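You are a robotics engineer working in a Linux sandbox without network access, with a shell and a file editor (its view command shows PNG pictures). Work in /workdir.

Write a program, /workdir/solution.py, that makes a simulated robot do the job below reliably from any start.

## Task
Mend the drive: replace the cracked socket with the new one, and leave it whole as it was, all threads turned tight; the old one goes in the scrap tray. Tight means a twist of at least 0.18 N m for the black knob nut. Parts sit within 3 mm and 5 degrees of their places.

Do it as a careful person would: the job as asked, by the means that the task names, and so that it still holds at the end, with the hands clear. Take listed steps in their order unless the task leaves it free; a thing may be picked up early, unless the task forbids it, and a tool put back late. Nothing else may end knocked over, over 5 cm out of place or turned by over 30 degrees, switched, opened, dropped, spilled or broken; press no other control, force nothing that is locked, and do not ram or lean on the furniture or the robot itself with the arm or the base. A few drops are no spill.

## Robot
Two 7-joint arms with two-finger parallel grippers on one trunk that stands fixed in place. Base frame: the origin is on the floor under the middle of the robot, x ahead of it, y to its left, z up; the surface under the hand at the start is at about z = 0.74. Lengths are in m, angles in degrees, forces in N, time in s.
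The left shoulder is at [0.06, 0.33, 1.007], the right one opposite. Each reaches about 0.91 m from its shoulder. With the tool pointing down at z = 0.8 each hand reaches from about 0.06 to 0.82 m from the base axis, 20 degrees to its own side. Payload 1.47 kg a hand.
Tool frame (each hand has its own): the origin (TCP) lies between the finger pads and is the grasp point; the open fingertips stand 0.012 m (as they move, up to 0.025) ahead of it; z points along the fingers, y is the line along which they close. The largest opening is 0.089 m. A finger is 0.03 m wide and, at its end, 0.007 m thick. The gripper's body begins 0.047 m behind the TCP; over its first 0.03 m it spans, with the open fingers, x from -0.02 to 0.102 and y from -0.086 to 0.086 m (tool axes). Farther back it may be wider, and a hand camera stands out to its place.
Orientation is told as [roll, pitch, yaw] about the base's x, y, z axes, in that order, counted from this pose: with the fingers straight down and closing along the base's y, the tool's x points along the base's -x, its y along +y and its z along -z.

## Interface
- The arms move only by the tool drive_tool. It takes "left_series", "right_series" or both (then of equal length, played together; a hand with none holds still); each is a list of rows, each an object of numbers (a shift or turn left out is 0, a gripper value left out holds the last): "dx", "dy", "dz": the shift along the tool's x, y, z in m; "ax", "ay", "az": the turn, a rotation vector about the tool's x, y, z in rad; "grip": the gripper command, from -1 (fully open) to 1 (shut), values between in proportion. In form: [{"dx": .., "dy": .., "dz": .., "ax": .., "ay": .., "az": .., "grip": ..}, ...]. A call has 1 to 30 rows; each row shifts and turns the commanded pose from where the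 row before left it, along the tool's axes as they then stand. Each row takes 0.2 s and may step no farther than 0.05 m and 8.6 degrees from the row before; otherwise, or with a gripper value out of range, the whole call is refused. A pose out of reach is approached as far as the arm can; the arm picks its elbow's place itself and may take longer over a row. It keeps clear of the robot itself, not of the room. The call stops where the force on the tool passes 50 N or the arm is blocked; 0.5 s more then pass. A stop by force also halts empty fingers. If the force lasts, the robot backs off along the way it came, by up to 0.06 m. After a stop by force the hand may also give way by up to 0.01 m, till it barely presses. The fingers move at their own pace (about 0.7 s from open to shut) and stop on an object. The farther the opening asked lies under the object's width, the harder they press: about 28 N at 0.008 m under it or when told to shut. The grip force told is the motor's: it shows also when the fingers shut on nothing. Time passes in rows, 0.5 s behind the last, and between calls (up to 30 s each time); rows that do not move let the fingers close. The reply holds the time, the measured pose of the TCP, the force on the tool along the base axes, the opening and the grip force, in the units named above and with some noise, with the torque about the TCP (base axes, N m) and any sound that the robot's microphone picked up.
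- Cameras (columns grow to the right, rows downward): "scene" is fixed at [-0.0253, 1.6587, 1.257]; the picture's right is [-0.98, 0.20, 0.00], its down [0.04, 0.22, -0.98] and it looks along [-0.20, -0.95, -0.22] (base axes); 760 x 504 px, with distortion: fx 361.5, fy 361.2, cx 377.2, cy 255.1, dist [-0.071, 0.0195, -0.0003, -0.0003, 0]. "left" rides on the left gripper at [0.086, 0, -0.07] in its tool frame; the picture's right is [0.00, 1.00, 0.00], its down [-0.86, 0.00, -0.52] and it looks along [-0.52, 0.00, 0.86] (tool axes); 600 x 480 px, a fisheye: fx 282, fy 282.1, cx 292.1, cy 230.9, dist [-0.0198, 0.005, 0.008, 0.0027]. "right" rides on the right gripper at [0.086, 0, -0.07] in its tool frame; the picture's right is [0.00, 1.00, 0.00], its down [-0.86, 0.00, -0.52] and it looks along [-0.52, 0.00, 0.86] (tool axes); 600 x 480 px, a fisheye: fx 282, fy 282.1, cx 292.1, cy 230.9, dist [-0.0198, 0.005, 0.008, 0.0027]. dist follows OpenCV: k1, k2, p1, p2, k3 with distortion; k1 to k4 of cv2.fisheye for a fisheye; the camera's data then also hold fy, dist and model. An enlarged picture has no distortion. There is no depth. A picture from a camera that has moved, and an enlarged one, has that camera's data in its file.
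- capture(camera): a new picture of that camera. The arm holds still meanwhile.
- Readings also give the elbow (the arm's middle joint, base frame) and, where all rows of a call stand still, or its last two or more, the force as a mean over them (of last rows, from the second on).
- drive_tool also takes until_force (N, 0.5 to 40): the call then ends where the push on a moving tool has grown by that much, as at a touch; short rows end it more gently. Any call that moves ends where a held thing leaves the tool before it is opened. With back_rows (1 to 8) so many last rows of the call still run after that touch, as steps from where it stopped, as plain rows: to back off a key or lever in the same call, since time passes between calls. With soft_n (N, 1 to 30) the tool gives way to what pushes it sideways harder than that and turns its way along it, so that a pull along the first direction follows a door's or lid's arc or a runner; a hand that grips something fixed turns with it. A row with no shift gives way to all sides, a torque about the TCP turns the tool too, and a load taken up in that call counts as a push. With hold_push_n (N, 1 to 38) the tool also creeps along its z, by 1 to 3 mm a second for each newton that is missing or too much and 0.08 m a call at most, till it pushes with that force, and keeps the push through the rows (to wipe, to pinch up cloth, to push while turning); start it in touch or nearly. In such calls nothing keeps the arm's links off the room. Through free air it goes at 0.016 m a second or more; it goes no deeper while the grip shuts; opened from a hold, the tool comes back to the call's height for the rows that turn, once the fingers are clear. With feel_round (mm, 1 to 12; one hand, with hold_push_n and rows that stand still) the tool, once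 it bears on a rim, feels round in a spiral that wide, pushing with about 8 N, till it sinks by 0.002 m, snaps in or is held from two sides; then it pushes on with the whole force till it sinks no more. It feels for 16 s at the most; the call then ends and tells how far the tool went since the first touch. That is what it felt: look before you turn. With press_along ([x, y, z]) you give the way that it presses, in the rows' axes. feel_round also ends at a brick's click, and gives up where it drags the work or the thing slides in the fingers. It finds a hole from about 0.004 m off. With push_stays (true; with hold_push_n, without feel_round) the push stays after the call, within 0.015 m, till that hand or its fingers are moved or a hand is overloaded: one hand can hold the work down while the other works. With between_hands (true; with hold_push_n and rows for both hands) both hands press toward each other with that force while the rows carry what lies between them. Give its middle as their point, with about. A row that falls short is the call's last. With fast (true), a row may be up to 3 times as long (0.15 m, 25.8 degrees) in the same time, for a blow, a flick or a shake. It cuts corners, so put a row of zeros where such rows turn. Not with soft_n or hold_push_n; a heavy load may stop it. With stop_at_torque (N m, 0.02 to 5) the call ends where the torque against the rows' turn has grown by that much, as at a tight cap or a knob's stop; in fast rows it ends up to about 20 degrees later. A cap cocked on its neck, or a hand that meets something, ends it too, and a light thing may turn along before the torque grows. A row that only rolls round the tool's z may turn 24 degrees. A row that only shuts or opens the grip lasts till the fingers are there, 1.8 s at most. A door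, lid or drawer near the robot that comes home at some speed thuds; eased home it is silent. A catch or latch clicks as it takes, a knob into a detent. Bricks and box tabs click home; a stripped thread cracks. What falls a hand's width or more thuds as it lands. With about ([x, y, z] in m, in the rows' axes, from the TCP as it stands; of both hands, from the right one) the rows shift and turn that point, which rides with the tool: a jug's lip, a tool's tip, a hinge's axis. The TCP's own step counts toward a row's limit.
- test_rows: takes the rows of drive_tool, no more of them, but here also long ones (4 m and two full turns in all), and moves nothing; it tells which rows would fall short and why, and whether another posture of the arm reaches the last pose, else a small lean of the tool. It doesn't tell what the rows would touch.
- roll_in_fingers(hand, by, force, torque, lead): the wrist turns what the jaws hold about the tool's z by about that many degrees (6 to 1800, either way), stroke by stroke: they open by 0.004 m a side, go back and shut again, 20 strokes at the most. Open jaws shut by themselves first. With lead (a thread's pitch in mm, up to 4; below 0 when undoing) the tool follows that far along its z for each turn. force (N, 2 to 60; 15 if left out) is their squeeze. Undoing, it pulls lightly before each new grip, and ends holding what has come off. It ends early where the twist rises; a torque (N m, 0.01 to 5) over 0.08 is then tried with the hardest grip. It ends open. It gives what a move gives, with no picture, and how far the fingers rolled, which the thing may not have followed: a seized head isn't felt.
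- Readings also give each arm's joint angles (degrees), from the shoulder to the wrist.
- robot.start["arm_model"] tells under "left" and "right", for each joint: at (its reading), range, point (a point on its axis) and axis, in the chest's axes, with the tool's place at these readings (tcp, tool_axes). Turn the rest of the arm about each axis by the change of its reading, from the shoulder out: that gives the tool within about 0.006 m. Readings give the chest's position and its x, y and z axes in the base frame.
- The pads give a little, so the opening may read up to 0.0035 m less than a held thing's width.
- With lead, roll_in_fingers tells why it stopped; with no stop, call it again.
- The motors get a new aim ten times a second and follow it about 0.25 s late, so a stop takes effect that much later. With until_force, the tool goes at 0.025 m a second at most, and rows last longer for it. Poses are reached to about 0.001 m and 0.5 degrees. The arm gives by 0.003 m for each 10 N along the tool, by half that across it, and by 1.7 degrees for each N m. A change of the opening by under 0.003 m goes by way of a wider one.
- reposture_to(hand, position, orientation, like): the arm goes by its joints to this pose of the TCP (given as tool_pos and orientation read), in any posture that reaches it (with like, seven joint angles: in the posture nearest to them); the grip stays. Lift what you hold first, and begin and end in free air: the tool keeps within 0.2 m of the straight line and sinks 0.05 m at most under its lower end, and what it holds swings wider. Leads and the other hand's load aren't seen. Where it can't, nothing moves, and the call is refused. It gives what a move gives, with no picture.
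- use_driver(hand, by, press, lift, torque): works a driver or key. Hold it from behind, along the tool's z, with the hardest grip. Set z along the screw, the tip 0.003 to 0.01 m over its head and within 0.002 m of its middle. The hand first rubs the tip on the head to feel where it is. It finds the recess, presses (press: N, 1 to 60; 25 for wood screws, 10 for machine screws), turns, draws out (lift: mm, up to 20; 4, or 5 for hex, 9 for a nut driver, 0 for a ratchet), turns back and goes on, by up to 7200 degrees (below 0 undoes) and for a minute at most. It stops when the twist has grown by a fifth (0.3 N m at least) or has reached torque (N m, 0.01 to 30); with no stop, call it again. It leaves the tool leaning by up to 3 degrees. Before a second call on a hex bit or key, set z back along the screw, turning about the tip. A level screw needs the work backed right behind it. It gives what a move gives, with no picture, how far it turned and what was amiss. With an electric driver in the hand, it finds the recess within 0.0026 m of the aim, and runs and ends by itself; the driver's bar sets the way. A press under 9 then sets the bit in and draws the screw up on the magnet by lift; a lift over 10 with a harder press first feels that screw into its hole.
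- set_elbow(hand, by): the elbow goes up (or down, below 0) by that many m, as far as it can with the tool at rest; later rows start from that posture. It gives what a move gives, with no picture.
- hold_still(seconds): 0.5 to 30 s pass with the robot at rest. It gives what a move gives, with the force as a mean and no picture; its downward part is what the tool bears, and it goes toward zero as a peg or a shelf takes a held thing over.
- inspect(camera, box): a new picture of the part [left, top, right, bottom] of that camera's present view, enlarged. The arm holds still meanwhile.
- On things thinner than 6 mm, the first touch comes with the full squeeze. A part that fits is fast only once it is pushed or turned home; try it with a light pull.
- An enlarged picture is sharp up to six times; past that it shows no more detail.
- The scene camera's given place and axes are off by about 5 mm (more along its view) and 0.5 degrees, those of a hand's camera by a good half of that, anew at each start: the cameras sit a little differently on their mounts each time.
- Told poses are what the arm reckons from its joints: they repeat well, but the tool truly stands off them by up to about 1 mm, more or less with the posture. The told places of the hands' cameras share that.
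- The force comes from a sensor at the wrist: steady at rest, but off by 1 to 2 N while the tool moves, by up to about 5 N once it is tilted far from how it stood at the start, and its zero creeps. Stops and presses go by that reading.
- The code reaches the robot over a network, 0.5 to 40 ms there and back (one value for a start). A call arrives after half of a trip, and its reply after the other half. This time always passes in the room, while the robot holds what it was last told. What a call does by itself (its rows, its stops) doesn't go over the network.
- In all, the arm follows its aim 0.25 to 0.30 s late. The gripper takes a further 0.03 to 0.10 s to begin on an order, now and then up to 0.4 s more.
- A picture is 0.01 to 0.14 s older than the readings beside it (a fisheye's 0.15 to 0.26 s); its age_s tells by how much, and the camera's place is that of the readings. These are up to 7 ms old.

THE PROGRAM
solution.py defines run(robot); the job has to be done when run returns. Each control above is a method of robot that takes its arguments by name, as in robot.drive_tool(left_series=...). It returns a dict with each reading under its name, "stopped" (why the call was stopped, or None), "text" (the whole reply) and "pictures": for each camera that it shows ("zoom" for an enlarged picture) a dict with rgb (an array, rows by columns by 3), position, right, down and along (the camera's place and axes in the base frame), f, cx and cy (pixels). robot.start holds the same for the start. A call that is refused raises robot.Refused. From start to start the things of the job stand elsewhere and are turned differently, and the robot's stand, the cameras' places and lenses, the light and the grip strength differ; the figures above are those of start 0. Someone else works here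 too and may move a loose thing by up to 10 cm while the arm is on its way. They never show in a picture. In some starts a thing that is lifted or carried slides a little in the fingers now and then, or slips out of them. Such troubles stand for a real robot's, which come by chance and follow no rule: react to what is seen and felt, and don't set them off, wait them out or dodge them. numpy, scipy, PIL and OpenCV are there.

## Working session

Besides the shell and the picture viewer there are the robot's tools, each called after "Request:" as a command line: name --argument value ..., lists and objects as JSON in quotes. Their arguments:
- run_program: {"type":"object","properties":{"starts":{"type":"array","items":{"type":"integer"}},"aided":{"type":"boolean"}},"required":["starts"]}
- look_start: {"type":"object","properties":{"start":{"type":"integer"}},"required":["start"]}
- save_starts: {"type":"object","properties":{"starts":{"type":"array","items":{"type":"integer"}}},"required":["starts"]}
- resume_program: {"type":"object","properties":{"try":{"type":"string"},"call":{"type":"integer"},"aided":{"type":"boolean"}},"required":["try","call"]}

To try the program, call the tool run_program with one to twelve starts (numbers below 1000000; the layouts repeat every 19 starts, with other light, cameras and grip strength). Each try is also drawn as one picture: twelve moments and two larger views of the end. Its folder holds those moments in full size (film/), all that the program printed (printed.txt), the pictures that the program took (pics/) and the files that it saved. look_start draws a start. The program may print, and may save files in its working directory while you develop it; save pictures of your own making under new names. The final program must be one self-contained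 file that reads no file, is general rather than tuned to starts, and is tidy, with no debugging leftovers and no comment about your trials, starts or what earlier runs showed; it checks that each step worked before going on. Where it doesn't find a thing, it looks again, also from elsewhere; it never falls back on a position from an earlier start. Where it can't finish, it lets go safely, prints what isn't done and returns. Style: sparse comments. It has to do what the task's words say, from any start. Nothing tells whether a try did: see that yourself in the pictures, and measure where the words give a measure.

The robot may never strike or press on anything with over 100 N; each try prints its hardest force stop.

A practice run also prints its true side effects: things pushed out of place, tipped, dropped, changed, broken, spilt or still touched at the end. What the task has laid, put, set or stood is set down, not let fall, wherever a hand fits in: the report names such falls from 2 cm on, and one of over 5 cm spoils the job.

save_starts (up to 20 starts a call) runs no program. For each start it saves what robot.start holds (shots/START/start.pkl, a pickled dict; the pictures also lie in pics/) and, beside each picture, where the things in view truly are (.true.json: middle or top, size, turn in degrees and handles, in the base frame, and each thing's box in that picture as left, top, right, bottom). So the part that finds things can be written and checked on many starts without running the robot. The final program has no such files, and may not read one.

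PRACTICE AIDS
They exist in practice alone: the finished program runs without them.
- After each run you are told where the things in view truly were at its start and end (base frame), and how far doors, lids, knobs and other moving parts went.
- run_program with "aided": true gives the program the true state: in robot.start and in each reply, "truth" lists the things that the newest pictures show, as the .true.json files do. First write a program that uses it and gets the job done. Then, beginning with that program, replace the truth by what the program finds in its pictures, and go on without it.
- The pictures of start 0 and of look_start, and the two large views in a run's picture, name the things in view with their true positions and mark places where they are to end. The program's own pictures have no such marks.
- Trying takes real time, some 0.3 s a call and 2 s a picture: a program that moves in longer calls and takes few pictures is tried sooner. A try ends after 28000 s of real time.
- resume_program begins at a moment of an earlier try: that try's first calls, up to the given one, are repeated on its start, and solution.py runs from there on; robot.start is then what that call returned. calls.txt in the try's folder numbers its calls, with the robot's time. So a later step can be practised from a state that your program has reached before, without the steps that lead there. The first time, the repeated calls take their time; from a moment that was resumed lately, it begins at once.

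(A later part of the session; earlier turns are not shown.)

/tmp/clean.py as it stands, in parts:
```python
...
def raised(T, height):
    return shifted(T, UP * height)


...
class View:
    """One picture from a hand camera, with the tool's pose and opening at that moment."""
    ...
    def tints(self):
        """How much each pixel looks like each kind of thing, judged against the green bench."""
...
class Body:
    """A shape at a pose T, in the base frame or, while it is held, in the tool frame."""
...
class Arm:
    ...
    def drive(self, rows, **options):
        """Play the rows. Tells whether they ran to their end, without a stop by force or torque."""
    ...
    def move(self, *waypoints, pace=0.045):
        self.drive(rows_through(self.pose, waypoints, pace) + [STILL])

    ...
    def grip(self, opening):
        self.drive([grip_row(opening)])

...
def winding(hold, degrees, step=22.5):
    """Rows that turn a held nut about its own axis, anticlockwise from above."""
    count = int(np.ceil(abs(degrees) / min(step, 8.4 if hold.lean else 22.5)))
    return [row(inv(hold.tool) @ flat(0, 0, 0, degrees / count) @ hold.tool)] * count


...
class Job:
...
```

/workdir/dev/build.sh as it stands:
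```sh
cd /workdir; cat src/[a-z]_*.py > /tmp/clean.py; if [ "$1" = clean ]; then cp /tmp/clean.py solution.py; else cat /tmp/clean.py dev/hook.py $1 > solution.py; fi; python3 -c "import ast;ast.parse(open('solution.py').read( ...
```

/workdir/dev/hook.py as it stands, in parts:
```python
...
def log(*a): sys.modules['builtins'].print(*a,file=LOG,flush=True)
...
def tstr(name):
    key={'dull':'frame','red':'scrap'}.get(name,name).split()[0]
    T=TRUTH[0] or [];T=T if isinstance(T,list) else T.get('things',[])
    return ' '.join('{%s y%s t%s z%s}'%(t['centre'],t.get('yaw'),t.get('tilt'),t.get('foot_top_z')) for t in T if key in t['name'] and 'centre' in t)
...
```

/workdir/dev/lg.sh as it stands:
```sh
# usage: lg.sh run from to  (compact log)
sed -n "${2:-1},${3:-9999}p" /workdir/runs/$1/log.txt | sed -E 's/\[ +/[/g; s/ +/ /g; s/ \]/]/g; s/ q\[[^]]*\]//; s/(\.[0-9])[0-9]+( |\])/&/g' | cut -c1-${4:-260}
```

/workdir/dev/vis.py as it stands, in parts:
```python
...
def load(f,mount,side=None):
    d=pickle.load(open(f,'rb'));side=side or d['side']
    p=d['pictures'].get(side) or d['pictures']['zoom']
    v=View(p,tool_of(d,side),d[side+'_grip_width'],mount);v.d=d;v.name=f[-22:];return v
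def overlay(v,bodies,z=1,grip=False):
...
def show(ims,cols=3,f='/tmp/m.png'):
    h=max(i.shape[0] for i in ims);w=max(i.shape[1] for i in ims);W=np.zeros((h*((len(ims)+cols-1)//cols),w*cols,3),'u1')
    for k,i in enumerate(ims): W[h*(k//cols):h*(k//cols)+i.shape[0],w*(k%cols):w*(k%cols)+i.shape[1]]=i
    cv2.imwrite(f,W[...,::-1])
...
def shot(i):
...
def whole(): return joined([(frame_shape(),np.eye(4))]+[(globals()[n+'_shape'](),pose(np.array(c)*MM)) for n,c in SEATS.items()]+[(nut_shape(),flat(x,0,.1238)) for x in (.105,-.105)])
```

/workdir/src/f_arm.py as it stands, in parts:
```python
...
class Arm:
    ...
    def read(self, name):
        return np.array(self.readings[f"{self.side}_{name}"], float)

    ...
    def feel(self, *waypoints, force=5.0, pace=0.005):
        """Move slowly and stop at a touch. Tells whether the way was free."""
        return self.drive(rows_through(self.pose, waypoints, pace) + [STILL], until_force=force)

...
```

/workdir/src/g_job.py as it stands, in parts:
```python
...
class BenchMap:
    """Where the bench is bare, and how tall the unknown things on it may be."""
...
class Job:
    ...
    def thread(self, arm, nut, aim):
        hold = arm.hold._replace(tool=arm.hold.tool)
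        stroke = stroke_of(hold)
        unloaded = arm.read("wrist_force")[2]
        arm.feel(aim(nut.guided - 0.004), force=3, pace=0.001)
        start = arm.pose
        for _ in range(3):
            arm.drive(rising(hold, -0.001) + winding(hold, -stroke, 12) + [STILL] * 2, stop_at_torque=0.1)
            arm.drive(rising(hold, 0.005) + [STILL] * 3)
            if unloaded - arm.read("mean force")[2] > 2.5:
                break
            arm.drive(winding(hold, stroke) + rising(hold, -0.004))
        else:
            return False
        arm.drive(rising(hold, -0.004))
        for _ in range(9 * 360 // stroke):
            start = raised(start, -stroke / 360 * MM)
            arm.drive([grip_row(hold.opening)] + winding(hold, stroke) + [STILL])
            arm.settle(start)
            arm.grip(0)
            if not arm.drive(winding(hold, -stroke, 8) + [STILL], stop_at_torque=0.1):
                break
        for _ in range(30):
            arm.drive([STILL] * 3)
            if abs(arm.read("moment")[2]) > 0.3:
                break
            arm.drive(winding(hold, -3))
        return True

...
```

View /workdir/runs/012_start0/film.png

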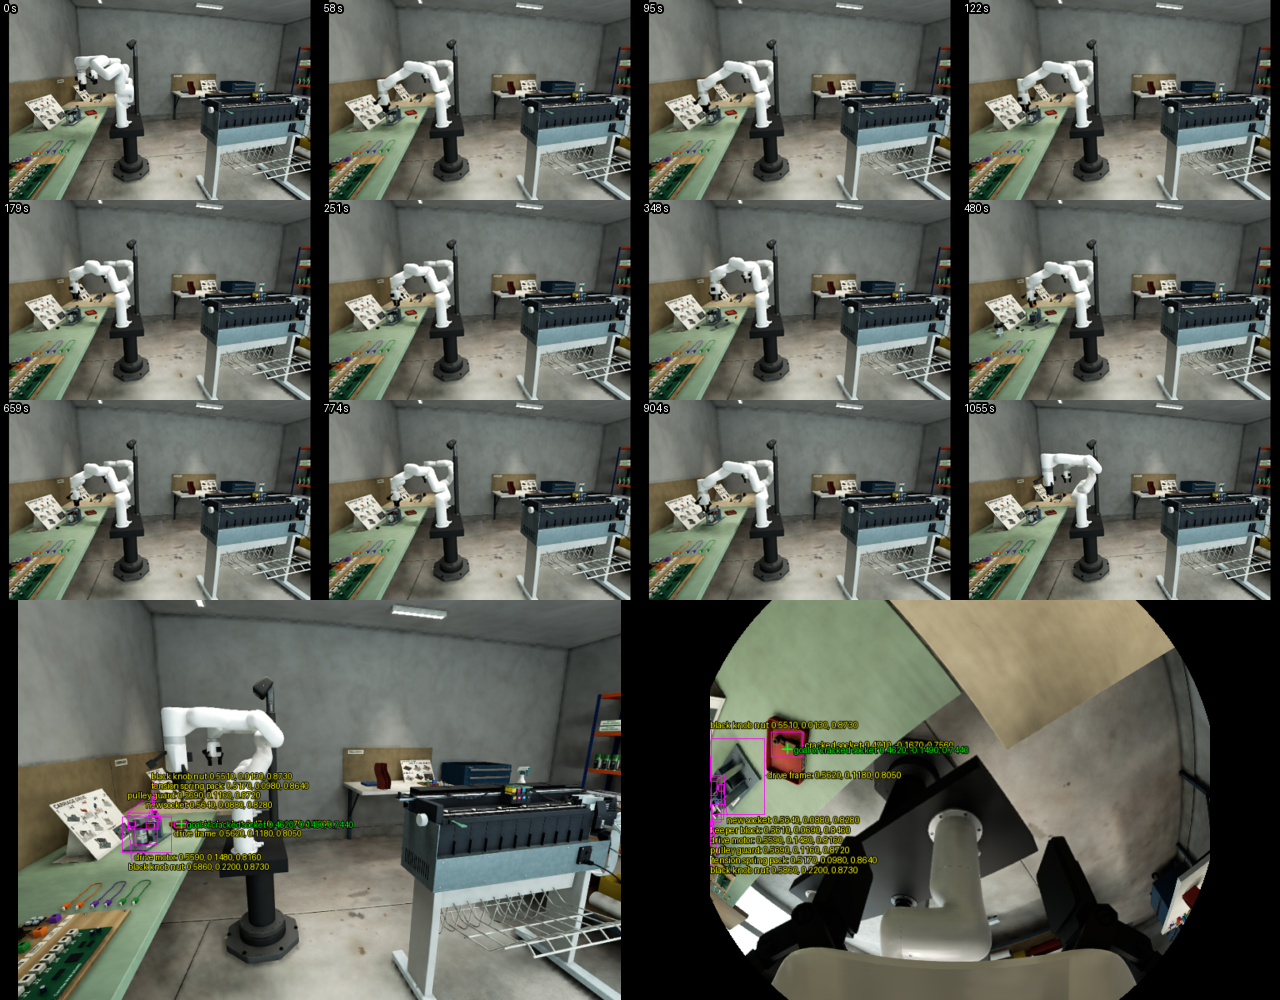

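```bash
cd /workdir && bash dev/lg.sh 012_start0 316 496 230 | grep -v '^ true' | grep -v 'n1 p' | sed 's/until_force/uf/; s/drive l //; s/ M\[[^]]*\]//' 
```

```text
> scrap left cracked socket (real 413)
 c264 t450 n15 p[467.7 -162.1 840.8] o[-0.4 -0.2 118.9] F[-0.3 0.4 0.4] w67.0 
 fit [31] cracked socket m0.76 [0.26 0.11 26.4] r[-0.7 -0.2 -90.2] d[0.03 0.17 0.06 0.03 0.36 0.01] | 
 fit [32] red m0.66 [458.84 -146.97 739.72] y119.8 t0.0 d[-0.58 -1.97 0.44 -0.01 -0.02 0.44] | 
 c267 t454 n15 {'uf': 5.0} p[469.1 -164.2 776.4] o[0. -0.5 118.9] F[0.1 0.3 0.4] w67.0 
 c268 t455 n7 {'uf': 3} p[469.7 -164.2 771.8] o[-0.1 -0.6 118.9] F[0. 0.2 0.9] w67.0 stopped in row 4 (left hand): the force on the tool changed by as much as was asked; the commanded pose now
 c270 t458 n7 p[469.2 -164.9 841.4] o[-0.2 -0.6 118.9] F[-0.2 0.3 0.5] w77.0 
 fit [33] cracked socket m0.69 [471.05 -166.49 744.03] y-151.8 t0.1 d[1.42 -2.27 -1.37 0.09 0.06 -0.91] | 
> carry new socket (real 427)
> pick left new socket lean 0 (real 427)
 c272 t460 n5 p[468.8 -164.8 980.4] o[-0.2 -0.6 118.9] F[-0.2 0.3 0.3] w77.0 
 c273 repos l t462 n0 p[359.1 40.5 980.5] o[0.1 0.1 -173.8] F[-0.1 0.3 0.5] w77.0 
 c274 t464 n6 p[358.8 39.5 837.] o[-0.1 0. -174.4] F[-0.2 0.5 0.6] w77.0 
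 fit [34] new socket m0.92 [358.13 40.59 740.5] y-84.6 t0.0 d[-1.11 0.68 0.14 -0. -0.02 -0.51] | 
 c278 t470 n16 {'uf': 5.0} p[358.3 40.1 766.4] o[-0.1 0. -174.4] F[-0.1 0.4 1.] w77.0 
 fit [35] new socket m0.91 [358.32 40.89 740.82] y-84.6 t0.0 d[0.19 0.29 0.32 -0.01 -0.01 -0.01] | 
 c280 t471 n2 p[358.8 41. 768.] o[0. 0. -174.9] F[-0.3 0.3 0.7] w77.0 
 c281 t472 n2 p[357.7 41.3 766.8] o[0. 0. -174.4] F[0.2 0.3 0.4] w77.0 
 c282 t473 n2 p[358.4 40.3 766.9] o[-0.1 0. -174.4] F[-0.2 0.4 0.7] w77.0 
 c284 t476 n5 {'uf': 15} p[358.4 40.5 782.8] o[-0.1 0. -174.4] F[-0.2 0.3 0.5] w67.0 
> install left new socket (real 440)
 c285 t480 n16 p[565.3 86.8 913.1] o[0. -0.2 171.] F[-0.1 0.2 0.5] w67.0 
 fit [36] new socket m0.83 [-0.74 0.41 26.42] r[0.3 0.1 -90.] d[-0.71 0.86 0.24 0.19 -0.31 -0.18] | dull m0.91 [569.12 116.12 740.49] y-99.3 t0.1 d[-0.14 -0.24 0.05 0.01 -0.01 0.02] | 
 c287 t484 n14 {'uf': 5.0} p[564.8 87.5 853.7] o[0. 0.3 170.4] F[-0.2 0.5 0.5] w67.0 
 fit [37] new socket m0.83 [-0.6 0.21 26.45] r[-0.1 -0. -89.9] d[0.14 -0.2 0.03 -0.13 0.37 0.12] | dull m0.90 [569.1 116.54 740.67] y-99.4 t0.1 d[-0.03 0.42 0.18 0.01 0.05 -0.07] | 
 c289 t485 n2 p[564.8 87.5 852.] o[0. 0.3 170.9] F[0.1 0.4 0.5] w67.0 
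 c290 t486 n2 p[565. 88.6 852.3] o[0. -0.2 170.9] F[-0.3 0.6 0.3] w67.0 
 c291 t487 n2 p[564.8 87.4 853.4] o[0. -0.2 170.4] F[-0.4 0.4 0.2] w67.0 
> push_home left (real 451)
 c292 t489 n8 {'uf': 8} p[564.7 88. 843.4] o[0.4 -0.1 170.6] F[-0.7 0.6 0.7] w67.0 stopped in row 8 (left hand): the force on the tool changed by as much as was asked; the commanded pose now l
 c293 t491 n10 {'uf': 12} p[564.7 88.1 843.4] o[0.4 -0.1 170.6] F[-0.7 0.8 1.2] w67.0 stopped in row 9 (left hand): the force on the tool changed by as much as was asked; the commanded pose now
 c295 t494 n6 p[565. 87.9 913.4] o[0.4 -0.1 170.6] F[-0.6 0.3 0.5] w77.0 
 fit [38] dull m0.91 [569.15 116.23 740.55] y-99.3 t0.1 d[0.06 -0.3 -0.12 -0.02 -0. 0.02] | new socket m0.84 [564.31 87.56 816.88] y-99.5 t0.2 d[-0.07 -0.2 -0.25 -0.06 -0.18 -0.1] | 
> carry keeper (real 458)
> pick left keeper lean 0 (real 458)
 c297 t496 n3 p[565.3 88. 980.6] o[0.4 0. 170.7] F[-0.4 0.5 0.5] w77.0 
 c298 repos l t497 n0 p[595.4 -65.1 980.2] o[-0.1 0. 170.7] F[-0.3 0.5 0.6] w77.0 
 c299 t499 n6 p[595.4 -65. 841.] o[-0.1 0. 171.2] F[0. 0.3 0.3] w77.0 
 fit [39] keeper m0.99 [595.45 -64.84 741.12] y-98.9 t0.1 d[-0.02 0.14 -0.14 -0.01 -0.04 0.02] | 
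 c303 t505 n17 {'uf': 5.0} p[595.5 -65.2 771.3] o[-0.1 0. 171.2] F[-0.3 0.7 0.6] w40.0 
 fit [40] keeper m1.00 [595.4 -64.82 741.15] y-99.0 t0.1 d[-0.05 0.02 0.03 -0. 0.01 -0.03] | 
 c305 t506 n2 p[595.4 -65.2 771.2] o[0.4 0. 171.2] F[-0.4 0.5 0.7] w40.0 
 c306 t508 n2 p[595.7 -64.3 772.2] o[-0.1 0. 171.2] F[-0.3 0.3 0.8] w40.0 
 c307 t508 n2 p[594.6 -65.3 771.4] o[-0.1 0. 171.2] F[-0.1 0.3 0.4] w40.0 
 c309 t511 n7 {'uf': 15} p[594.6 -65. 797.6] o[-0.1 0. 170.9] F[-0.3 0.3 0.] w21.8 
> install left keeper (real 470)
 c310 t514 n10 p[560.7 69.4 937.3] o[-0.1 0.1 170.5] F[-0.4 0.6 0.3] w21.8 
 fit [41] keeper m0.87 [0.76 0.18 30.24] r[-0. 0.2 -89.8] d[0.13 0.61 -0.11 0.17 0.1 0.39] | dull m0.86 [569.31 116. 740.58] y-99.3 t0.2 d[0.15 -0.23 0.04 -0.03 0.01 0.02] | 
 c312 t517 n12 {'uf': 5.0} p[561.2 68.8 887.4] o[0.3 0. 170.9] F[-0.4 0.2 0.3] w21.8 
 fit [42] keeper m0.83 [0.64 -0.02 30.09] r[-0.1 0.1 -90.2] d[-0.12 -0.2 -0.15 -0.08 0.03 -0.46] | dull m0.90 [569.27 116.33 740.5] y-99.3 t0.1 d[-0.04 0.33 -0.08 0.03 -0.01 -0.03] | 
 c314 t518 n2 p[561. 69.2 886.5] o[0.3 0. 170.4] F[-0.3 0.3 0.3] w21.8 
 c315 t519 n2 p[561.2 70.1 886.4] o[0.3 0. 170.5] F[-0.5 0.2 0.2] w21.8 
 c316 t520 n2 p[561.1 69.1 887.2] o[-0.2 0. 170.5] F[-0.4 0.3 0.2] w21.8 
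> push_home left (real 480)
 c317 t524 n13 {'uf': 8} p[561.1 69.3 867.8] o[0.3 0. 170.4] F[-0.7 0.4 1.] w21.8 stopped in row 13 (left hand): the force on the tool changed by as much as was asked; the commanded pose now l
 c318 t526 n10 {'uf': 12} p[561.1 69.3 867.8] o[0.3 0. 170.4] F[-0.7 0.6 1.1] w21.8 stopped in row 9 (left hand): the force on the tool changed by as much as was asked; the commanded pose now 
 c320 t529 n6 p[561.2 69. 937.3] o[0.3 0. 170.5] F[-0.5 0.3 0.6] w40.0 
 fit [43] dull m0.89 [569.28 116.22 740.34] y-99.3 t0.1 d[0.01 -0.11 -0.16 0.01 -0.01 0.04] | keeper m0.98 [561.62 68.6 837.27] y-99.3 t0.3 d[0.08 -0.72 -0.14 -0.01 -0.26 0.07] | 
> carry motor (real 487)
> pick left motor lean 0 (real 487)
 c322 t530 n2 p[560.7 69. 980.5] o[0.3 0. 170.5] F[-0.3 0.2 0.8] w40.0 
 c323 repos l t533 n0 p[716.1 444.5 980.5] o[0.2 0. 80.3] F[-0.5 0.4 0.7] w40.0 
 c324 t535 n4 p[715.7 445. 919.] o[0. 0.1 80.4] F[-0.3 0.2 0.9] w40.0 
 fit [44] motor m0.85 [715.97 444.82 741.07] y-99.5 t0.2 d[-0.01 -0.2 -0.07 0.02 0.01 0.02] | 
 c328 t541 n16 {'uf': 5.0} p[716.5 445.6 848.8] o[-0.1 0.1 80.4] F[-0.4 0.4 0.6] w69.9 
 fit [45] motor m0.81 [716.05 445.06 740.89] y-99.6 t0.2 d[0.08 0.24 -0.18 -0.03 0.06 -0.06] | 
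 c330 t542 n2 p[716.2 444.7 850.] o[-0.1 0.1 80.9] F[-0.2 0.4 0.7] w69.9 
 c331 t543 n2 p[716.2 445.2 849.8] o[-0.1 -0.4 80.4] F[-0.6 0.4 0.5] w69.9 
 c332 t544 n2 p[715.2 444.9 848.7] o[0. 0.1 80.4] F[-0.6 0.4 0.7] w69.9 
 c334 t547 n7 {'uf': 15} p[715.7 444.9 874.1] o[0.1 0.1 80.4] F[-0.3 0.5 -4.6] w54.0 
> install left motor (real 501)
 c335 t551 n17 p[575.7 157.2 931.3] o[0.5 0. 80.5] F[-0.3 0.5 -4.3] w54.0 
 fit [46] motor m0.81 [-0.19 -0.26 108.56] r[-0.1 -0.2 179.9] d[0.21 0.06 0.35 -0.04 0.11 -0.12] | dull m0.78 [569.64 117.06 740.13] y-99.4 t0.2 d[0.36 0.84 -0.21 -0.01 0.14 -0.16] | 
 c337 t555 n13 {'uf': 5.0} p[576.8 158.9 879.8] o[0. 0. 80.5] F[-0.4 0.5 -4.3] w54.0 
 fit [47] motor m0.77 [0.14 -0.18 108.18] r[-0. -0.2 179.9] d[0.33 0.08 -0.39 -0.07 -0.03 0.05] | dull m0.62 [569.67 116.72 740.06] y-99.4 t0.2 d[0.03 -0.34 -0.07 0.05 0.04 0.01] | 
 c339 t556 n2 p[576.6 158. 879.5] o[0. -0.5 80.5] F[-0.4 0.4 -4.3] w54.0 
 c340 t557 n2 p[576.4 158.2 878.6] o[0. 0. 80.5] F[-0.3 0.4 -4.1] w54.0 
> push_home left (real 510)
 c341 t560 n13 {'uf': 8} p[576.6 158. 861.2] o[0. -0.4 80.5] F[-0.8 0.3 -1.8] w54.0 stopped in row 13 (left hand): the force on the tool changed by as much as was asked; the commanded pose now
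 c342 t562 n10 {'uf': 12} p[576.9 158.2 861.2] o[0. -0.4 80.5] F[-0.3 0.6 -1.4] w54.0 stopped in row 9 (left hand): the force on the tool changed by as much as was asked; the commanded pose now li
 c344 t565 n7 p[576.3 158.4 930.6] o[0. -0.4 80.5] F[-0.4 0.3 0.4] w69.6 
 fit [48] dull m0.76 [569.69 117.03 740.05] y-99.3 t0.2 d[0.02 0.32 -0.01 0.05 -0.04 0.18] | motor m0.83 [576.71 158.66 752.87] y-99.3 t0.3 d[0.07 0.3 0.48 -0.21 -0.12 0.17] | 
> carry spring pack (real 518)
> pick left spring pack lean 0 (real 518)
 c346 t567 n3 p[576. 158.5 980.3] o[0. -0.4 80.5] F[-0.5 0.4 0.6] w69.6 
 c347 repos l t568 n0 p[579.8 368.8 980.2] o[0. 0. 80.9] F[-0.5 0.5 0.7] w69.6 
 c348 t570 n6 p[579.3 368.4 837.6] o[0.1 -0.2 80.9] F[-0.4 0.6 0.7] w69.6 
 fit [49] spring pack m0.88 [579.73 368.7 741.1] y-98.9 t0.4 d[0.08 0.11 0.09 0.01 -0. 0.17] | 
 c352 t576 n17 {'uf': 5.0} p[579.7 368.5 766.9] o[0.2 0.3 80.9] F[-0.4 0.4 0.7] w27.8 
 fit [50] spring pack m0.92 [579.88 368.49 741.15] y-99.1 t0.4 d[0.16 -0.21 0.05 0.02 -0. -0.17] | 
 c354 t577 n2 p[580.2 368.2 767.4] o[-0.4 -0.1 81.4] F[-0.5 0.4 0.9] w27.8 
 c355 t578 n2 p[579.9 368.2 767.1] o[0.1 -0.2 80.9] F[-0.5 0.2 0.7] w27.8 
 c356 t579 n2 p[580. 368.7 767.2] o[0.1 0.3 80.9] F[-0.4 0.4 0.9] w27.8 
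 c358 t582 n6 {'uf': 15} p[580. 369. 789.6] o[0.1 0.3 80.9] F[-0.4 0.3 0.3] w11.1 
> install left spring pack (real 529)
 c359 t586 n18 p[518.9 97.6 953.6] o[0.1 -0.2 81.] F[-0.38 0. 0.52] w11.1 
 fit [51] spring pack m0.80 [0.74 -0.02 26.42] r[-0.3 0.4 179.9] d[0.65 -0.06 0.37 -0.01 -0.45 -0.14] | dull m0.83 [569.22 116.92 739.93] y-99.3 t0.2 d[-0.47 -0.12 -0.12 -0.02 0.02 -0.01] | 
 c361 t590 n12 {'uf': 5.0} p[518.2 98.4 899.7] o[0.2 0.3 80.4] F[-0.5 0.5 0.6] w11.1 
 fit [52] spring pack m0.78 [0.52 0.04 26.24] r[-0.3 -0.1 180.] d[-0.22 0.06 -0.17 0.01 0.46 0.14] | dull m0.89 [569.3 117.39 739.86] y-99.3 t0.2 d[0.09 0.47 -0.07 -0.01 0.01 0.] | 
 c363 t591 n2 p[518. 98.3 898.7] o[0.2 0.3 80.9] F[-0.3 0.3 0.4] w11.1 
 c364 t592 n2 p[518. 98.2 898.6] o[0.2 -0.2 80.9] F[-0.3 0. 0.4] w11.1 
 c365 t593 n2 p[518.2 98.2 899.6] o[0.7 -0.2 80.5] F[-0.2 0.2 0.5] w11.1 
> push_home left (real 539)
 c366 t595 n11 {'uf': 8} p[517.5 98. 884.5] o[0.3 0. 80.4] F[-0.7 0.7 1.1] w11.1 stopped in row 9 (left hand): the force on the tool changed by as much as was asked; the commanded pose now lie
 c367 t597 n10 {'uf': 12} p[517.5 98. 884.5] o[0.2 0. 80.4] F[-0.6 0.4 1.1] w11.1 stopped in row 8 (left hand): the force on the tool changed by as much as was asked; the commanded pose now li
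 c369 t600 n6 p[517.3 97.8 954.4] o[0.2 0. 80.4] F[-0.5 0.3 0.6] w28.1 
 fit [53] dull m0.88 [569.37 117.11 739.68] y-99.3 t0.2 d[0.07 -0.28 -0.19 -0.01 -0.03 -0.08] | spring pack m0.90 [517.7 97.82 857.77] y-99.5 t0.1 d[-0.11 -0.29 0.13 0.03 -0.03 -0.24] | 
> carry guard (real 547)
> pick left guard lean 0 (real 547)
 c371 t601 n2 p[517.2 98.1 979.8] o[0.2 0. 80.4] F[-0.5 0.6 0.3] w28.1 
 c372 repos l t603 n0 p[430.8 280.2 980.2] o[-0.1 -0.1 51.] F[-0.4 0.5 0.5] w28.1 
 c373 t605 n6 p[430.4 280.8 843.8] o[0.2 0.1 51.] F[-0.4 0.6 0.6] w28.1 
 fit [54] guard m0.88 [430.77 280.33 740.57] y-129.0 t0.1 d[0.07 -0.07 -0.13 -0.03 0.02 -0.03] | 
 c377 t611 n16 {'uf': 5.0} p[431.4 280.3 773.7] o[-0.1 -0.1 51.] F[-0.3 0.4 0.7] w54.0 
 fit [55] guard m0.90 [430.83 280.28 740.55] y-129.2 t0.1 d[0.06 -0.06 -0.02 -0. -0.02 -0.22] | 
 c379 t612 n2 p[430.4 280.2 773.7] o[-0.1 -0.1 51.] F[-0.2 0.5 0.6] w54.0 
 c380 t613 n2 p[430.4 280.2 773.7] o[-0.1 -0.1 51.] F[-0.2 0.5 0.5] w54.0 
 c381 t614 n2 p[431.4 280.1 774.7] o[0.3 0.1 51.] F[-0.3 0.4 0.4] w54.0 
 c383 t617 n6 {'uf': 15} p[431.5 280.1 796.7] o[0.3 0.1 51.] F[-0.4 0.6 0.2] w37.4 
> install left guard (real 559)
 c384 t620 n12 p[569.5 117.7 962.2] o[0.4 0.4 80.5] F[0.06 0.08 0.07] w37.4 
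 fit [56] guard m0.86 [0.36 -0.1 34.17] r[-0.2 0.2 -179.9] d[0.26 -0.4 0.02 -0.13 0.01 -0.19] | dull m0.72 [569.22 116.79 739.67] y-99.3 t0.2 d[-0.15 -0.32 -0.01 -0.06 0.02 0.02] | 
 c386 t623 n13 {'uf': 5.0} p[569.4 117.2 908.1] o[0.4 0.4 81.] F[-0.4 0.2 0.1] w37.4 
 fit [57] guard m0.90 [0.22 -0.28 33.92] r[-0.1 0.2 -179.9] d[-0.14 -0.17 -0.25 -0.07 0.01 -0.] | dull m0.70 [569.19 116.69 739.89] y-99.3 t0.3 d[-0.03 -0.09 0.22 -0.05 0.02 -0.] | 
 c388 t624 n2 p[569.7 117.5 906.7] o[-0.2 -0.1 81.] F[-0.5 0.2 0.4] w37.4 
 c389 t625 n2 p[569.4 117.3 906.3] o[0.4 0.4 80.5] F[-0.4 0.3 0.6] w37.4 
 c390 t626 n2 p[569.4 117.3 907.4] o[-0.1 -0.1 80.5] F[-0.1 0.7 0.] w37.4 
> push_home left (real 569)
 c391 t629 n11 {'uf': 8} p[569.6 117.3 893.5] o[-0.3 0.1 80.9] F[-0.2 0.7 -0.1] w37.4 stopped in row 10 (left hand): the force on the tool changed by as much as was asked; the commanded pose n
 c392 t632 n10 {'uf': 12} p[569.7 117.1 892.2] o[0.2 0.2 80.8] F[-0.1 0.9 0.3] w36.6 stopped in row 10 (left hand): the force on the tool changed by as much as was asked; the commanded pose now li
 c394 t634 n6 p[570. 117.3 962.2] o[0.2 0.2 80.8] F[-0.3 0.5 0.6] w54.0 
 fit [58] dull m0.77 [569.48 116.88 740.] y-99.4 t0.2 d[0.29 0.18 0.11 -0.02 -0.05 -0.1] | guard m0.83 [569.69 117.21 857.75] y-99.3 t0.2 d[0.13 0.14 -0.04 0.25 -0.02 0.07] | 
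```

```bash
cd /workdir && bash dev/lg.sh 012_start0 514 634 230 | grep -v '^ true' | grep -v ' n2 p' | sed 's/until_force/uf/; s/drive l //; s/stop_at_torque/st/' 
```

```text
> install left knob nut 2 (real 591)
 c409 t656 n22 p[552.2 13.7 967.7] o[0.2 0. -122.1] F[-0.21 0.45 0.18] M[-0.1 -0.05 -0.02] w30.0 
 fit [61] knob nut 2 m0.81 [-0.48 0.07 33.62] r[-0. 0.1 22.5] d[-0.1 0.27 0.08 0.03 -0.12 0.12] | dull m0.72 [569.25 116.05 739.95] y-99.3 t0.2 d[-0.24 -0.83 -0.05 0.03 -0.11 0.14] | 
 c411 t659 n14 {'uf': 5.0} p[552.7 14.1 907.9] o[-0.3 -0.2 -121.6] F[-0.3 0.5 0.2] M[-0.09 -0.04 -0.01] w30.0 
 fit [62] knob nut 2 m0.80 [-0.81 0.39 33.32] r[-0. 0.1 22.6] d[-0.33 0.32 -0.3 0.04 -0.01 0.06] | dull m0.97 [569.06 115.12 740.05] y-99.2 t0.2 d[-0.19 -0.92 0.1 -0.01 0. 0.15] | 
> thread left knob nut 2 (real 604)
 c416 t664 n9 {'uf': 3} p[552.3 13.6 904.5] o[0.1 -0.1 -121.6] F[-0.4 0.8 0.5] M[-0.12 0. -0.02] w30.0 stopped in row 5 (left hand): the force on the tool changed by as much as was asked; the commanded pose now li
 c417 t668 n18 {'st': 0.1} p[551.9 13. 904.] o[0.1 -0.2 58.2] F[-3.17 1.72 1.59] M[-0.09 -0.08 0.01] w30.0 
 c418 t670 n4 p[551.9 13. 904.] o[0.2 -0.1 58.4] F[-2.04 0.26 -7.48] M[-0.15 -0.15 -0.04] w30.0 
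 c419 t671 n1 p[551.9 13. 904.] o[0.2 -0.1 58.4] F[-4.8 2.1 -3.9] M[-0.1 -0.04 -0.04] w30.0 
 c420 t674 n10 p[552.6 13.1 904.8] o[-0.2 -0.2 -121.5] F[-0.3 0.4 0.5] M[-0.07 -0.04 -0.02] w38.1 
 c424 t678 n1 p[552. 13.5 904.8] o[0.2 0. -121.6] F[-1.31 0.75 0.45] M[-0.01 -0.04 -0.01] w30.0 
 c425 t684 n24 {'st': 0.1} p[551.8 13.1 904.] o[0. 0. 58.4] F[-0.6 0.3 0.3] M[-0.07 -0.08 -0.04] w30.0 
 c426 t687 n10 p[552.3 13.5 904.2] o[0.1 -0.1 -121.8] F[-0.6 0.6 0.4] M[-0.1 -0.09 -0.01] w38.1 
 c430 t691 n1 p[552.1 13.5 904.5] o[0.2 -0.2 -121.8] F[-0.23 0.34 0.67] M[-0.08 -0.09 0.] w30.0 
 c431 t696 n24 {'st': 0.1} p[551.5 13. 903.7] o[0. 0. 58.3] F[-0.3 0.1 0.5] M[-0.07 -0.04 -0.02] w30.0 
 c432 t699 n10 p[552. 13.7 904.3] o[0.2 -0.1 -121.7] F[-0.3 0.6 0.5] M[-0.1 -0.04 -0.01] w38.1 
 c436 t703 n1 p[551.8 13.1 902.7] o[0. 0.1 -121.6] F[-1.25 1.24 0.79] M[-0.1 -0.01 -0.01] w30.0 
 c437 t708 n24 {'st': 0.1} p[551.8 12.8 902.1] o[0.1 -0.3 58.3] F[-2.9 1.4 0.4] M[-0.12 -0.12 0.01] w30.0 
 c438 t711 n10 p[552.6 13.2 902.7] o[0.1 0. -121.7] F[-0.5 0.4 0.5] M[-0.06 -0.07 -0.02] w38.1 
 c442 t715 n1 p[552. 13.8 902.5] o[0. 0. -121.8] F[-1.55 1.08 0.75] M[-0.04 -0.02 0.] w30.0 
 c443 t720 n24 {'st': 0.1} p[551.8 12.7 902.2] o[0.2 0.2 58.2] F[-3.1 1. 0.6] M[-0.11 -0.07 0.01] w30.0 
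 c444 t723 n10 p[552.2 12.7 902.3] o[-0.1 -0.3 -121.5] F[-0.4 0.5 0.5] M[-0.08 -0.05 -0.02] w38.1 
 c448 t726 n1 p[552. 13.7 902.5] o[-0.3 0.2 -121.6] F[-1.41 1.08 0.96] M[-0.09 -0.05 -0.01] w30.0 
 c449 t732 n24 {'st': 0.1} p[551.4 12.7 901.9] o[-0.2 0. 57.9] F[-2.7 -1.6 0.3] M[-0.11 -0.1 0.01] w30.0 
 c450 t735 n10 p[552.8 13.9 902.4] o[-0.1 0.1 -121.8] F[-0.6 0.4 0.5] M[-0.07 -0.09 -0.02] w38.1 
 c454 t738 n1 p[552.3 13.9 902.] o[-0.2 0.1 -121.4] F[-2.05 1.58 1.09] M[-0.08 -0.04 -0.03] w30.0 
 c455 t744 n24 {'st': 0.1} p[551.3 12.5 901.2] o[0. 0.2 58.1] F[-3. -2.8 0.4] M[-0.18 -0.12 0.] w30.0 
 c456 t746 n10 p[552.6 14.2 901.6] o[0. -0.2 -121.3] F[-0.5 0.6 0.4] M[-0.08 -0.07 -0.01] w38.1 
 c460 t750 n1 p[552.4 14.5 901.4] o[0.3 0. -121.4] F[-0.87 1.03 0.7] M[-0.06 -0.01 -0.02] w30.0 
 c461 t755 n24 {'st': 0.1} p[551.1 12.1 900.7] o[-0.2 0.1 58.2] F[-2.9 -1. 0.5] M[-0.18 -0.13 0.] w30.0 
 c462 t758 n10 p[552.2 13.6 901.3] o[0.3 0. -121.3] F[-0.5 0.4 0.5] M[-0.05 -0.06 -0.01] w38.1 
 c466 t762 n1 p[552.2 13.9 900.5] o[0.2 0.1 -121.5] F[-1.75 1.37 0.7] M[-0.06 -0.04 -0.01] w30.0 
 c467 t767 n24 {'st': 0.1} p[551.4 12.4 900.] o[-0.2 0.4 58.3] F[-3.2 -2.4 0.4] M[-0.06 -0.07 0.] w30.0 
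 c468 t770 n10 p[552. 13.6 900.9] o[0.3 -0.1 -121.5] F[-0.5 0.7 0.3] M[-0.09 -0.07 -0.02] w38.1 
 c472 t774 n1 p[552. 14. 899.7] o[0.3 -0.1 -121.6] F[-0.21 0.46 0.18] M[-0.08 -0.06 -0.02] w30.0 
 c473 t779 n24 {'st': 0.1} p[551.3 12.7 898.9] o[0. 0.1 57.9] F[0.9 -3.5 0.1] M[-0.03 0.19 0.01] w30.0 
 c474 t782 n10 p[551.6 13.7 899.8] o[0. 0.2 -121.5] F[-0.3 0.9 0.1] M[-0.12 -0.04 -0.02] w38.1 
 c478 t786 n1 p[552.2 13.7 898.7] o[-0.2 0.2 -121.5] F[-2. 1.76 0.95] M[-0.1 -0.04 -0.02] w30.0 
 c479 t792 n24 {'st': 0.1} p[551.3 12.6 898.3] o[-0.4 0. 58.2] F[-3.7 -0.8 0.3] M[-0.14 -0.22 0.01] w30.0 
 c480 t794 n10 p[552.2 13.4 899.] o[0.1 0. -121.4] F[-0.7 0.8 0.4] M[-0.11 -0.11 -0.01] w38.1 
 c482 t797 n1 p[551.9 13.9 899.] o[0. 0. -121.8] F[-1.19 1.28 0.53] M[-0.09 -0.03 0.] w30.0 
 c483 t802 n24 {'st': 0.1} p[551.2 12.9 898.5] o[-0.4 0.1 58.] F[-1.9 -2.3 0.5] M[-0.1 -0.14 0.03] w30.0 
 c484 t805 n10 p[552.6 13.3 899.2] o[0.3 0. -121.7] F[-0.6 0.3 0.4] M[-0.04 -0.09 -0.02] w38.1 
 c488 t808 n1 p[552.4 14.6 898.6] o[0.3 0. -121.3] F[0.12 0.22 0.3] M[-0.1 -0.04 -0.01] w30.0 
 c489 t809 n24 {'st': 0.1} p[552.5 14.5 898.5] o[0.3 0. -129.4] F[-0.2 0.8 0.4] M[-0.08 -0.08 -0.08] w30.0 stopped in row 3 (left hand): the torque grew by the amount asked; the commanded pose is now the measur
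 c490 t810 n3 p[552.5 14.5 898.5] o[0.3 0. -129.3] F[-0.24 0.68 0.33] M[-0.08 -0.07 -0.04] w30.0 
 c491 t811 n1 p[552.6 14.4 898.5] o[0.3 0. -132.3] F[-0.6 0.3 0.1] M[-0.07 -0.09 0.12] w30.0 
 c492 t812 n3 p[552.6 14.4 898.5] o[0.3 0. -132.4] F[-0.24 0.28 0.14] M[-0.07 -0.05 0.05] w30.0 
 c493 t813 n1 p[552.6 14.4 898.5] o[0.3 0. -135.] F[-1.7 0.8 1.4] M[-0.12 -0.06 0.14] w30.0 
 c494 t814 n3 p[552.6 14.4 898.5] o[0.4 0. -135.2] F[-0.5 0.27 0.49] M[-0.14 -0.02 0.07] w30.0 
 c495 t815 n1 p[552.6 14.3 898.4] o[0.5 0. -138.] F[-1.9 1.2 1.3] M[-0.2 -0.13 0.15] w30.0 
 c496 t816 n3 p[552.5 14.3 898.4] o[0.5 0. -138.1] F[-0.39 0.28 0.67] M[-0.14 -0.19 0.07] w30.0 
 c497 t817 n1 p[552.6 14.2 898.4] o[0.5 0. -141.1] F[-1.3 1.5 1.8] M[-0.1 -0.02 0.2] w30.0 
 c498 t818 n3 p[552.6 14.2 898.4] o[0.4 0. -141.3] F[-0.03 0.5 0.91] M[-0.2 -0.21 0.05] w30.0 
 c499 t819 n1 p[552.6 14.2 898.4] o[0.4 0. -143.7] F[1.1 -0.6 0.6] M[0.01 0. 0.19] w30.0 
 c500 t820 n3 p[552.6 14.2 898.4] o[0.4 0. -144.1] F[0.05 0.38 0.96] M[0.04 0.08 0.08] w30.0 
 c501 t821 n1 p[553.1 14.4 898.4] o[0.4 0. -146.8] F[-0.5 1.2 1.2] M[-0.14 -0.06 0.21] w29.6 
 c502 t822 n3 p[553. 14.4 898.4] o[0.4 0.1 -147.2] F[2.35 -0.39 0.78] M[-0.16 -0.18 0.07] w29.6 
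 c503 t823 n1 p[552.5 14. 898.4] o[0.5 0.2 -149.9] F[2.9 -1.9 0.2] M[0.06 -0.03 0.13] w29.6 
 c504 t824 n3 p[552.5 14. 898.4] o[0.5 0.2 -150.1] F[2.17 -1.43 0.53] M[-0.22 -0.23 0.07] w29.6 
 c505 t824 n1 p[552.4 13.8 898.4] o[0.5 0.2 -153.3] F[-0.2 0.2 1.3] M[-0.12 -0.08 0.09] w29.2 
 c506 t826 n3 p[552.4 13.8 898.4] o[0.5 0.2 -153.4] F[-0.3 -0.04 1.11] M[-0.03 0.08 0.05] w29.2 
 c507 t826 n1 p[552.9 14.1 898.4] o[0.5 0.1 -155.9] F[0.3 -0.1 0.3] M[-0.08 -0.03 0.23] w29.2 
 c508 t827 n3 p[552.9 14. 898.4] o[0.5 0.2 -156.2] F[1.04 -0.02 0.61] M[-0.16 -0.11 0.13] w29.2 
 c509 t828 n1 p[552.6 13.9 898.4] o[0.6 0.3 -158.8] F[1.9 -0.6 0.3] M[-0.16 -0.15 0.23] w28.9 
 c510 t829 n3 p[552.6 13.9 898.4] o[0.6 0.3 -159.1] F[2.55 -0.96 0.65] M[-0.12 -0.2 0.05] w28.9 
 c511 t830 n1 p[552.6 13.8 898.4] o[0.4 0.3 -161.8] F[1.5 -2. 0.4] M[-0.25 -0.06 0.3] w28.9 
 c512 t831 n3 p[552.6 13.8 898.4] o[0.4 0.3 -162.2] F[0.62 -1.82 0.64] M[-0.16 -0.09 0.1] w28.9 
 c513 t832 n1 p[552.7 13.8 898.4] o[0.4 0.3 -164.6] F[-0.5 -1.7 1.4] M[-0.05 -0.07 0.34] w29.2 
 c514 t833 n3 p[552.7 13.8 898.4] o[0.4 0.3 -164.9] F[0.64 -2.76 0.71] M[-0.07 0.04 0.17] w29.2 
 c515 t834 n1 p[552.9 13.8 898.4] o[0.6 0.3 -167.5] F[0.5 -3.7 0.5] M[-0.07 -0.06 0.34] w29.2 
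 c516 t835 n3 p[552.9 13.8 898.4] o[0.5 0.2 -168.] F[0.69 -3.18 0.78] M[-0.29 -0.15 0.22] w29.2 
 c517 t836 n1 p[553. 13.8 898.4] o[0.6 0.4 -170.6] F[2.2 -4.7 0.4] M[0.13 -0.12 0.32] w29.2 
 c518 t837 n3 p[552.9 13.8 898.4] o[0.6 0.4 -171.] F[2.49 -4.42 0.4] M[-0.07 -0.06 0.1] w29.2 
 c519 t838 n1 p[553. 13.8 898.4] o[0.5 0.4 -173.5] F[1.9 -4. 0.] M[-0.08 -0.06 0.49] w29.2 
 c520 t839 n3 p[552.9 13.8 898.4] o[0.5 0.4 -173.9] F[2.36 -4.46 0.29] M[-0.25 -0.02 0.32] w29.2 
 c521 t840 n1 p[552.9 13.9 898.3] o[0.6 0.4 -173.9] F[-0.33 0.06 0.38] M[-0.07 -0.01 -0.01] w38.5 
 c522 t842 n6 p[552.5 13.5 968.9] o[0.1 0.2 -174.4] F[-0.4 0.5 0.4] M[-0.07 -0.05 0.] w38.5 
 fit [63] dull m0.90 [568.9 115.97 740.05] y-99.4 t0.2 d[-0.16 0.85 -0. 0.02 0.02 -0.26] | knob nut 2 m0.91 [551.36 12.81 864.23] y-89.9 t0.2 d[-0.05 -0.03 0.16 0.01 -0.01 0.26] | 
> carry knob nut 1 (real 765)
```

```bash
cd /workdir && grep -o 'heard[^;]*' runs/012_start0/log.txt runs/012_start0/calls.txt | sort | uniq -c; grep 'c366 \|c367 \|c489 ' runs/012_start0/log.txt | cut -c150-; head -3 runs/012_start0/calls.txt | cut -c1-300; cat >> dev/vis.py <<'E'
def pk(run,n,mount=None):
    d=pickle.load(open(f'/workdir/runs/{run}/v{n:03d}.pk','rb'));p=d['p'];p['rgb']=cv2.imdecode(np.frombuffer(p['rgb'],'u1'),1)[...,::-1]
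    v=View(p,d['tool'],d['width'],d['mount'] if mount is None else mount);v.name=f'{run} {n}';return v
E
cat > /tmp/a.py <<'E'
exec(open('/workdir/dev/vis.py').read())
exec(open('/workdir/src/f_arm.py').read());exec(open('/workdir/src/g_job.py').read())
V,L=shot(2);V+=[pk('012_start2',n) for n in (1,2,3,4)];D=Body(whole(),L['drive frame'])
B=BenchMap(V,[D])
ims=[overlay(v,[]) for v in V]+[np.ascontiguousarray((np.dstack([v.tints['other']]*3)*255).astype('u1')[::-1,::-1]) for v in V]
ims=[cv2.resize(i,None,fx=.55,fy=.55) for i in ims]
ims.append(np.dstack([B.heights*900,B.bare*120,B.bare*0]).astype('u1')[::-1,::-1][:,:330])
show(ims,6)
E
python3 /tmp/a.py
```

```text
      1 runs/012_start0/log.txt:heard: pop
      1 runs/012_start0/log.txt:heard: snap stopped in row 9 (left hand): the force on the tool changed by as much as was asked
  53 -69] stopped in row 9 (left hand): the force on the tool changed by as much as was asked; the commanded pose now lies on the row's line, as far along as the tool got heard: snap stopped in row 9 (left hand): the force on the tool changed by as much as was asked; the commanded pose now lies on the row's line, as far along as the tool got
5  53 -69] stopped in row 8 (left hand): the force on the tool changed by as much as was asked; the commanded pose now lies on the row's line, as far along as the tool got stopped in row 8 (left hand): the force on the tool changed by as much as was asked; the commanded pose now lies on the row's line, as far along as the tool got
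 95  0 60 83] stopped in row 3 (left hand): the torque grew by the amount asked; the commanded pose is now the measured one stopped in row 3 (left hand): the torque grew by the amount asked; the commanded pose is now the measured one
1 6.4 s reposture_to
2 7.5 s drive_tool
3 9.7 s reposture_to
```

View /tmp/m.png

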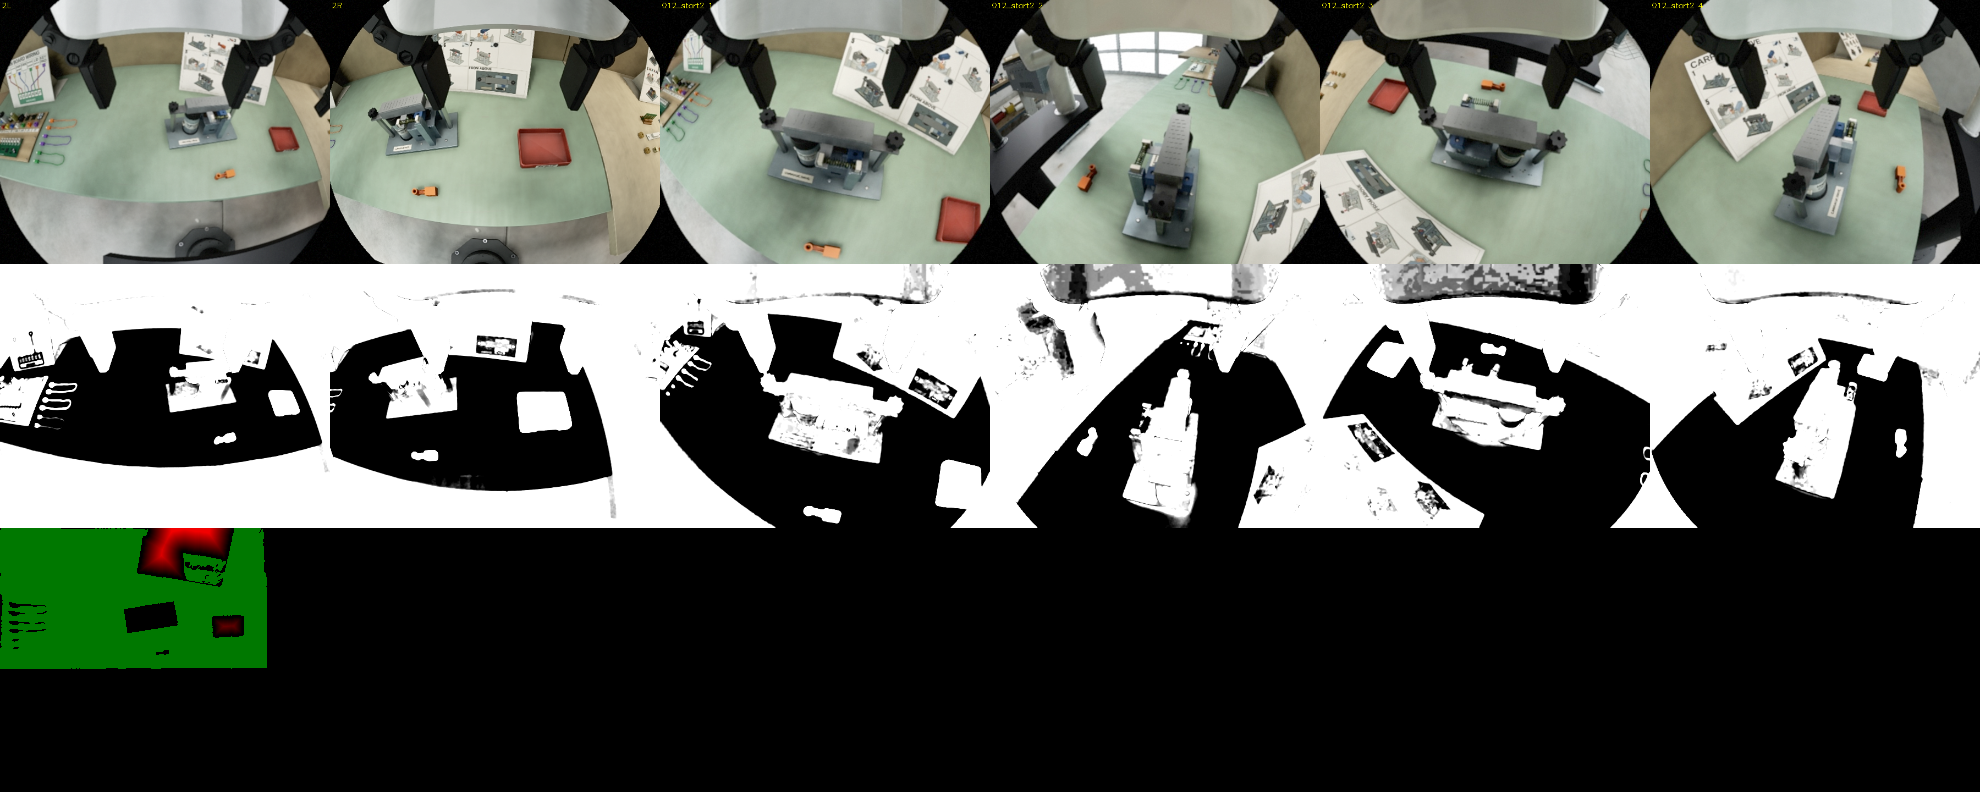

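```bash
cd /workdir && n=$(grep -n 'carry spring' runs/012_start2/log.txt | head -1 | cut -d: -f1); bash dev/lg.sh 012_start2 $n 999 250 | sed 's/until_force/uf/; s/drive l //; s/ M\[[^]]*\]//'; grep 'mount' runs/012_start2/log.txt; grep -A1 'mount' runs/012_start2/log.txt | tail -n 1
```

```text
> carry spring pack (real 338)
> pick left spring pack lean 0 (real 338)
 c196 t356 n5 p[714.9 293.6 980.2] o[0.2 -0.1 98.9] F[-0.1 0.2 0.2] w54.1 
 c197 repos l t357 n0 p[563.3 115.7 980.] o[0. -0.2 98.8] F[-0.1 -0.1 0.] w54.1 
 c198 t359 n3 p[563.1 115.4 952.1] o[0.1 0.1 98.5] F[-0.2 0. 0.1] w54.1 
 c199 t360 n1 p[563.1 115.4 952.] o[0.1 0.1 98.5] F[-0.04 0. 0.14] w38.0 
 fit [17] dull m0.81 [606.52 149.97 738.06] y-81.5 t0.1 d[-0.6 -0.35 0.7 -0.08 0.09 -0.07] | spring pack m0.79 [563.1 115.85 855.33] y-81.4 t0.3 d[-0.24 0.18 0.59 0.15 0.04 -0.02] | 
 true {[0.6, 0.149, 0.805] y-81.0 t0 z[0.74, 0.87]} {[0.563, 0.115, 0.864] y-81.0 t0 z[0.857, 0.871]}
 c201 t361 n1 p[563.1 115.4 952.] o[0.1 0.1 98.5] F[-0.02 0.06 0.2] w28.1 
 c202 t365 n16 {'uf': 5.0} p[563.2 116.3 882.3] o[0.1 0.1 98.5] F[0. 0.3 0.6] w28.1 
 fit [18] spring pack m0.89 [563.08 115.79 856.14] y-81.7 t0.4 d[-0.02 -0.05 0.81 0.14 0.02 -0.26] | 
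 true {[0.563, 0.115, 0.864] y-81.0 t0 z[0.857, 0.871]}
 c204 t366 n2 p[563.2 114.9 882.7] o[0.1 0.1 98.5] F[0.1 0.1 0.6] w28.1 
 c205 t367 n2 p[563. 116.9 882.8] o[-0.2 0. 98.6] F[0. 0.5 0.6] w28.1 
 c206 t368 n2 p[562.6 115.6 882.9] o[-0.2 0. 98.6] F[-0.1 0.1 0.5] w28.1 
 c207 t369 n1 p[563.3 115.6 882.5] o[-0.3 0. 98.6] F[0.54 -0.2 0.59] w11.3 
 c208 t371 n6 {'uf': 15} p[563.1 115.6 905.] o[-0.2 0. 98.5] F[0.1 0.1 0.6] w11.3 heard: pop
> park left spring pack (real 352)
PRINT spring pack: there is no room on the bench for the spring pack
> let_go (real 352)
 c209 t373 n6 {'uf': 15} p[562.7 115.8 925.] o[-0.2 0. 98.6] F[0.1 -0.1 0.3] w11.3 
PRINT Stopped: there is no room on the bench for the spring pack. Not done: take off the spring pack; take off the motor; take off the keeper; put the cracked socket in the scrap tray; fit the new socket; fit the keeper; fit the motor; fit the spring
 c210 t377 n17 p[279.7 488.4 1097.8] o[-0.1 -0.2 -143.8] F[-0.46 0.14 0.4] w11.3 
END real 357
  fit [1, 2, 3, 4] dull m0.55 [607.92 149.91 737.81] y-81.4 t0.1 d[-2.92  0.49  1.09 -0.   -0.04 -0.56] | mount [ 1.79  1.66  1.26  0.28 -0.2   0.31]
     true {[0.601, 0.149, 0.805] y-81.0 t0 z[0.74, 0.87]}
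```

```bash
cd /workdir && cat > dev/x_nut.py <<'E'
def _unscrew(self, arm, hold):
    def yaw():
        self.robot.capture(camera='left');return tstr('knob')
    log('EXP',yaw())
    for way,n in ((1,24),(-1,110)):
        for k in range(n):
            arm.drive(winding(hold,way*2));m=arm.read('moment')[2]
            log('EXP',way,k,'yaw %.1f M %.2f w %.1f'%(arm.read('orientation')[2],m,arm.width*1e3),yaw() if k%4==3 else '',[l for l in arm.readings['text'].splitlines() if 'heard' in l])
            if abs(m)>1.6: break
    arm.grip(.04);arm.move(raised(arm.pose,.08))
    raise SystemError
Job.unscrew=_unscrew
E
bash dev/build.sh dev/x_nut.py
```

```text
1369 solution.py
```

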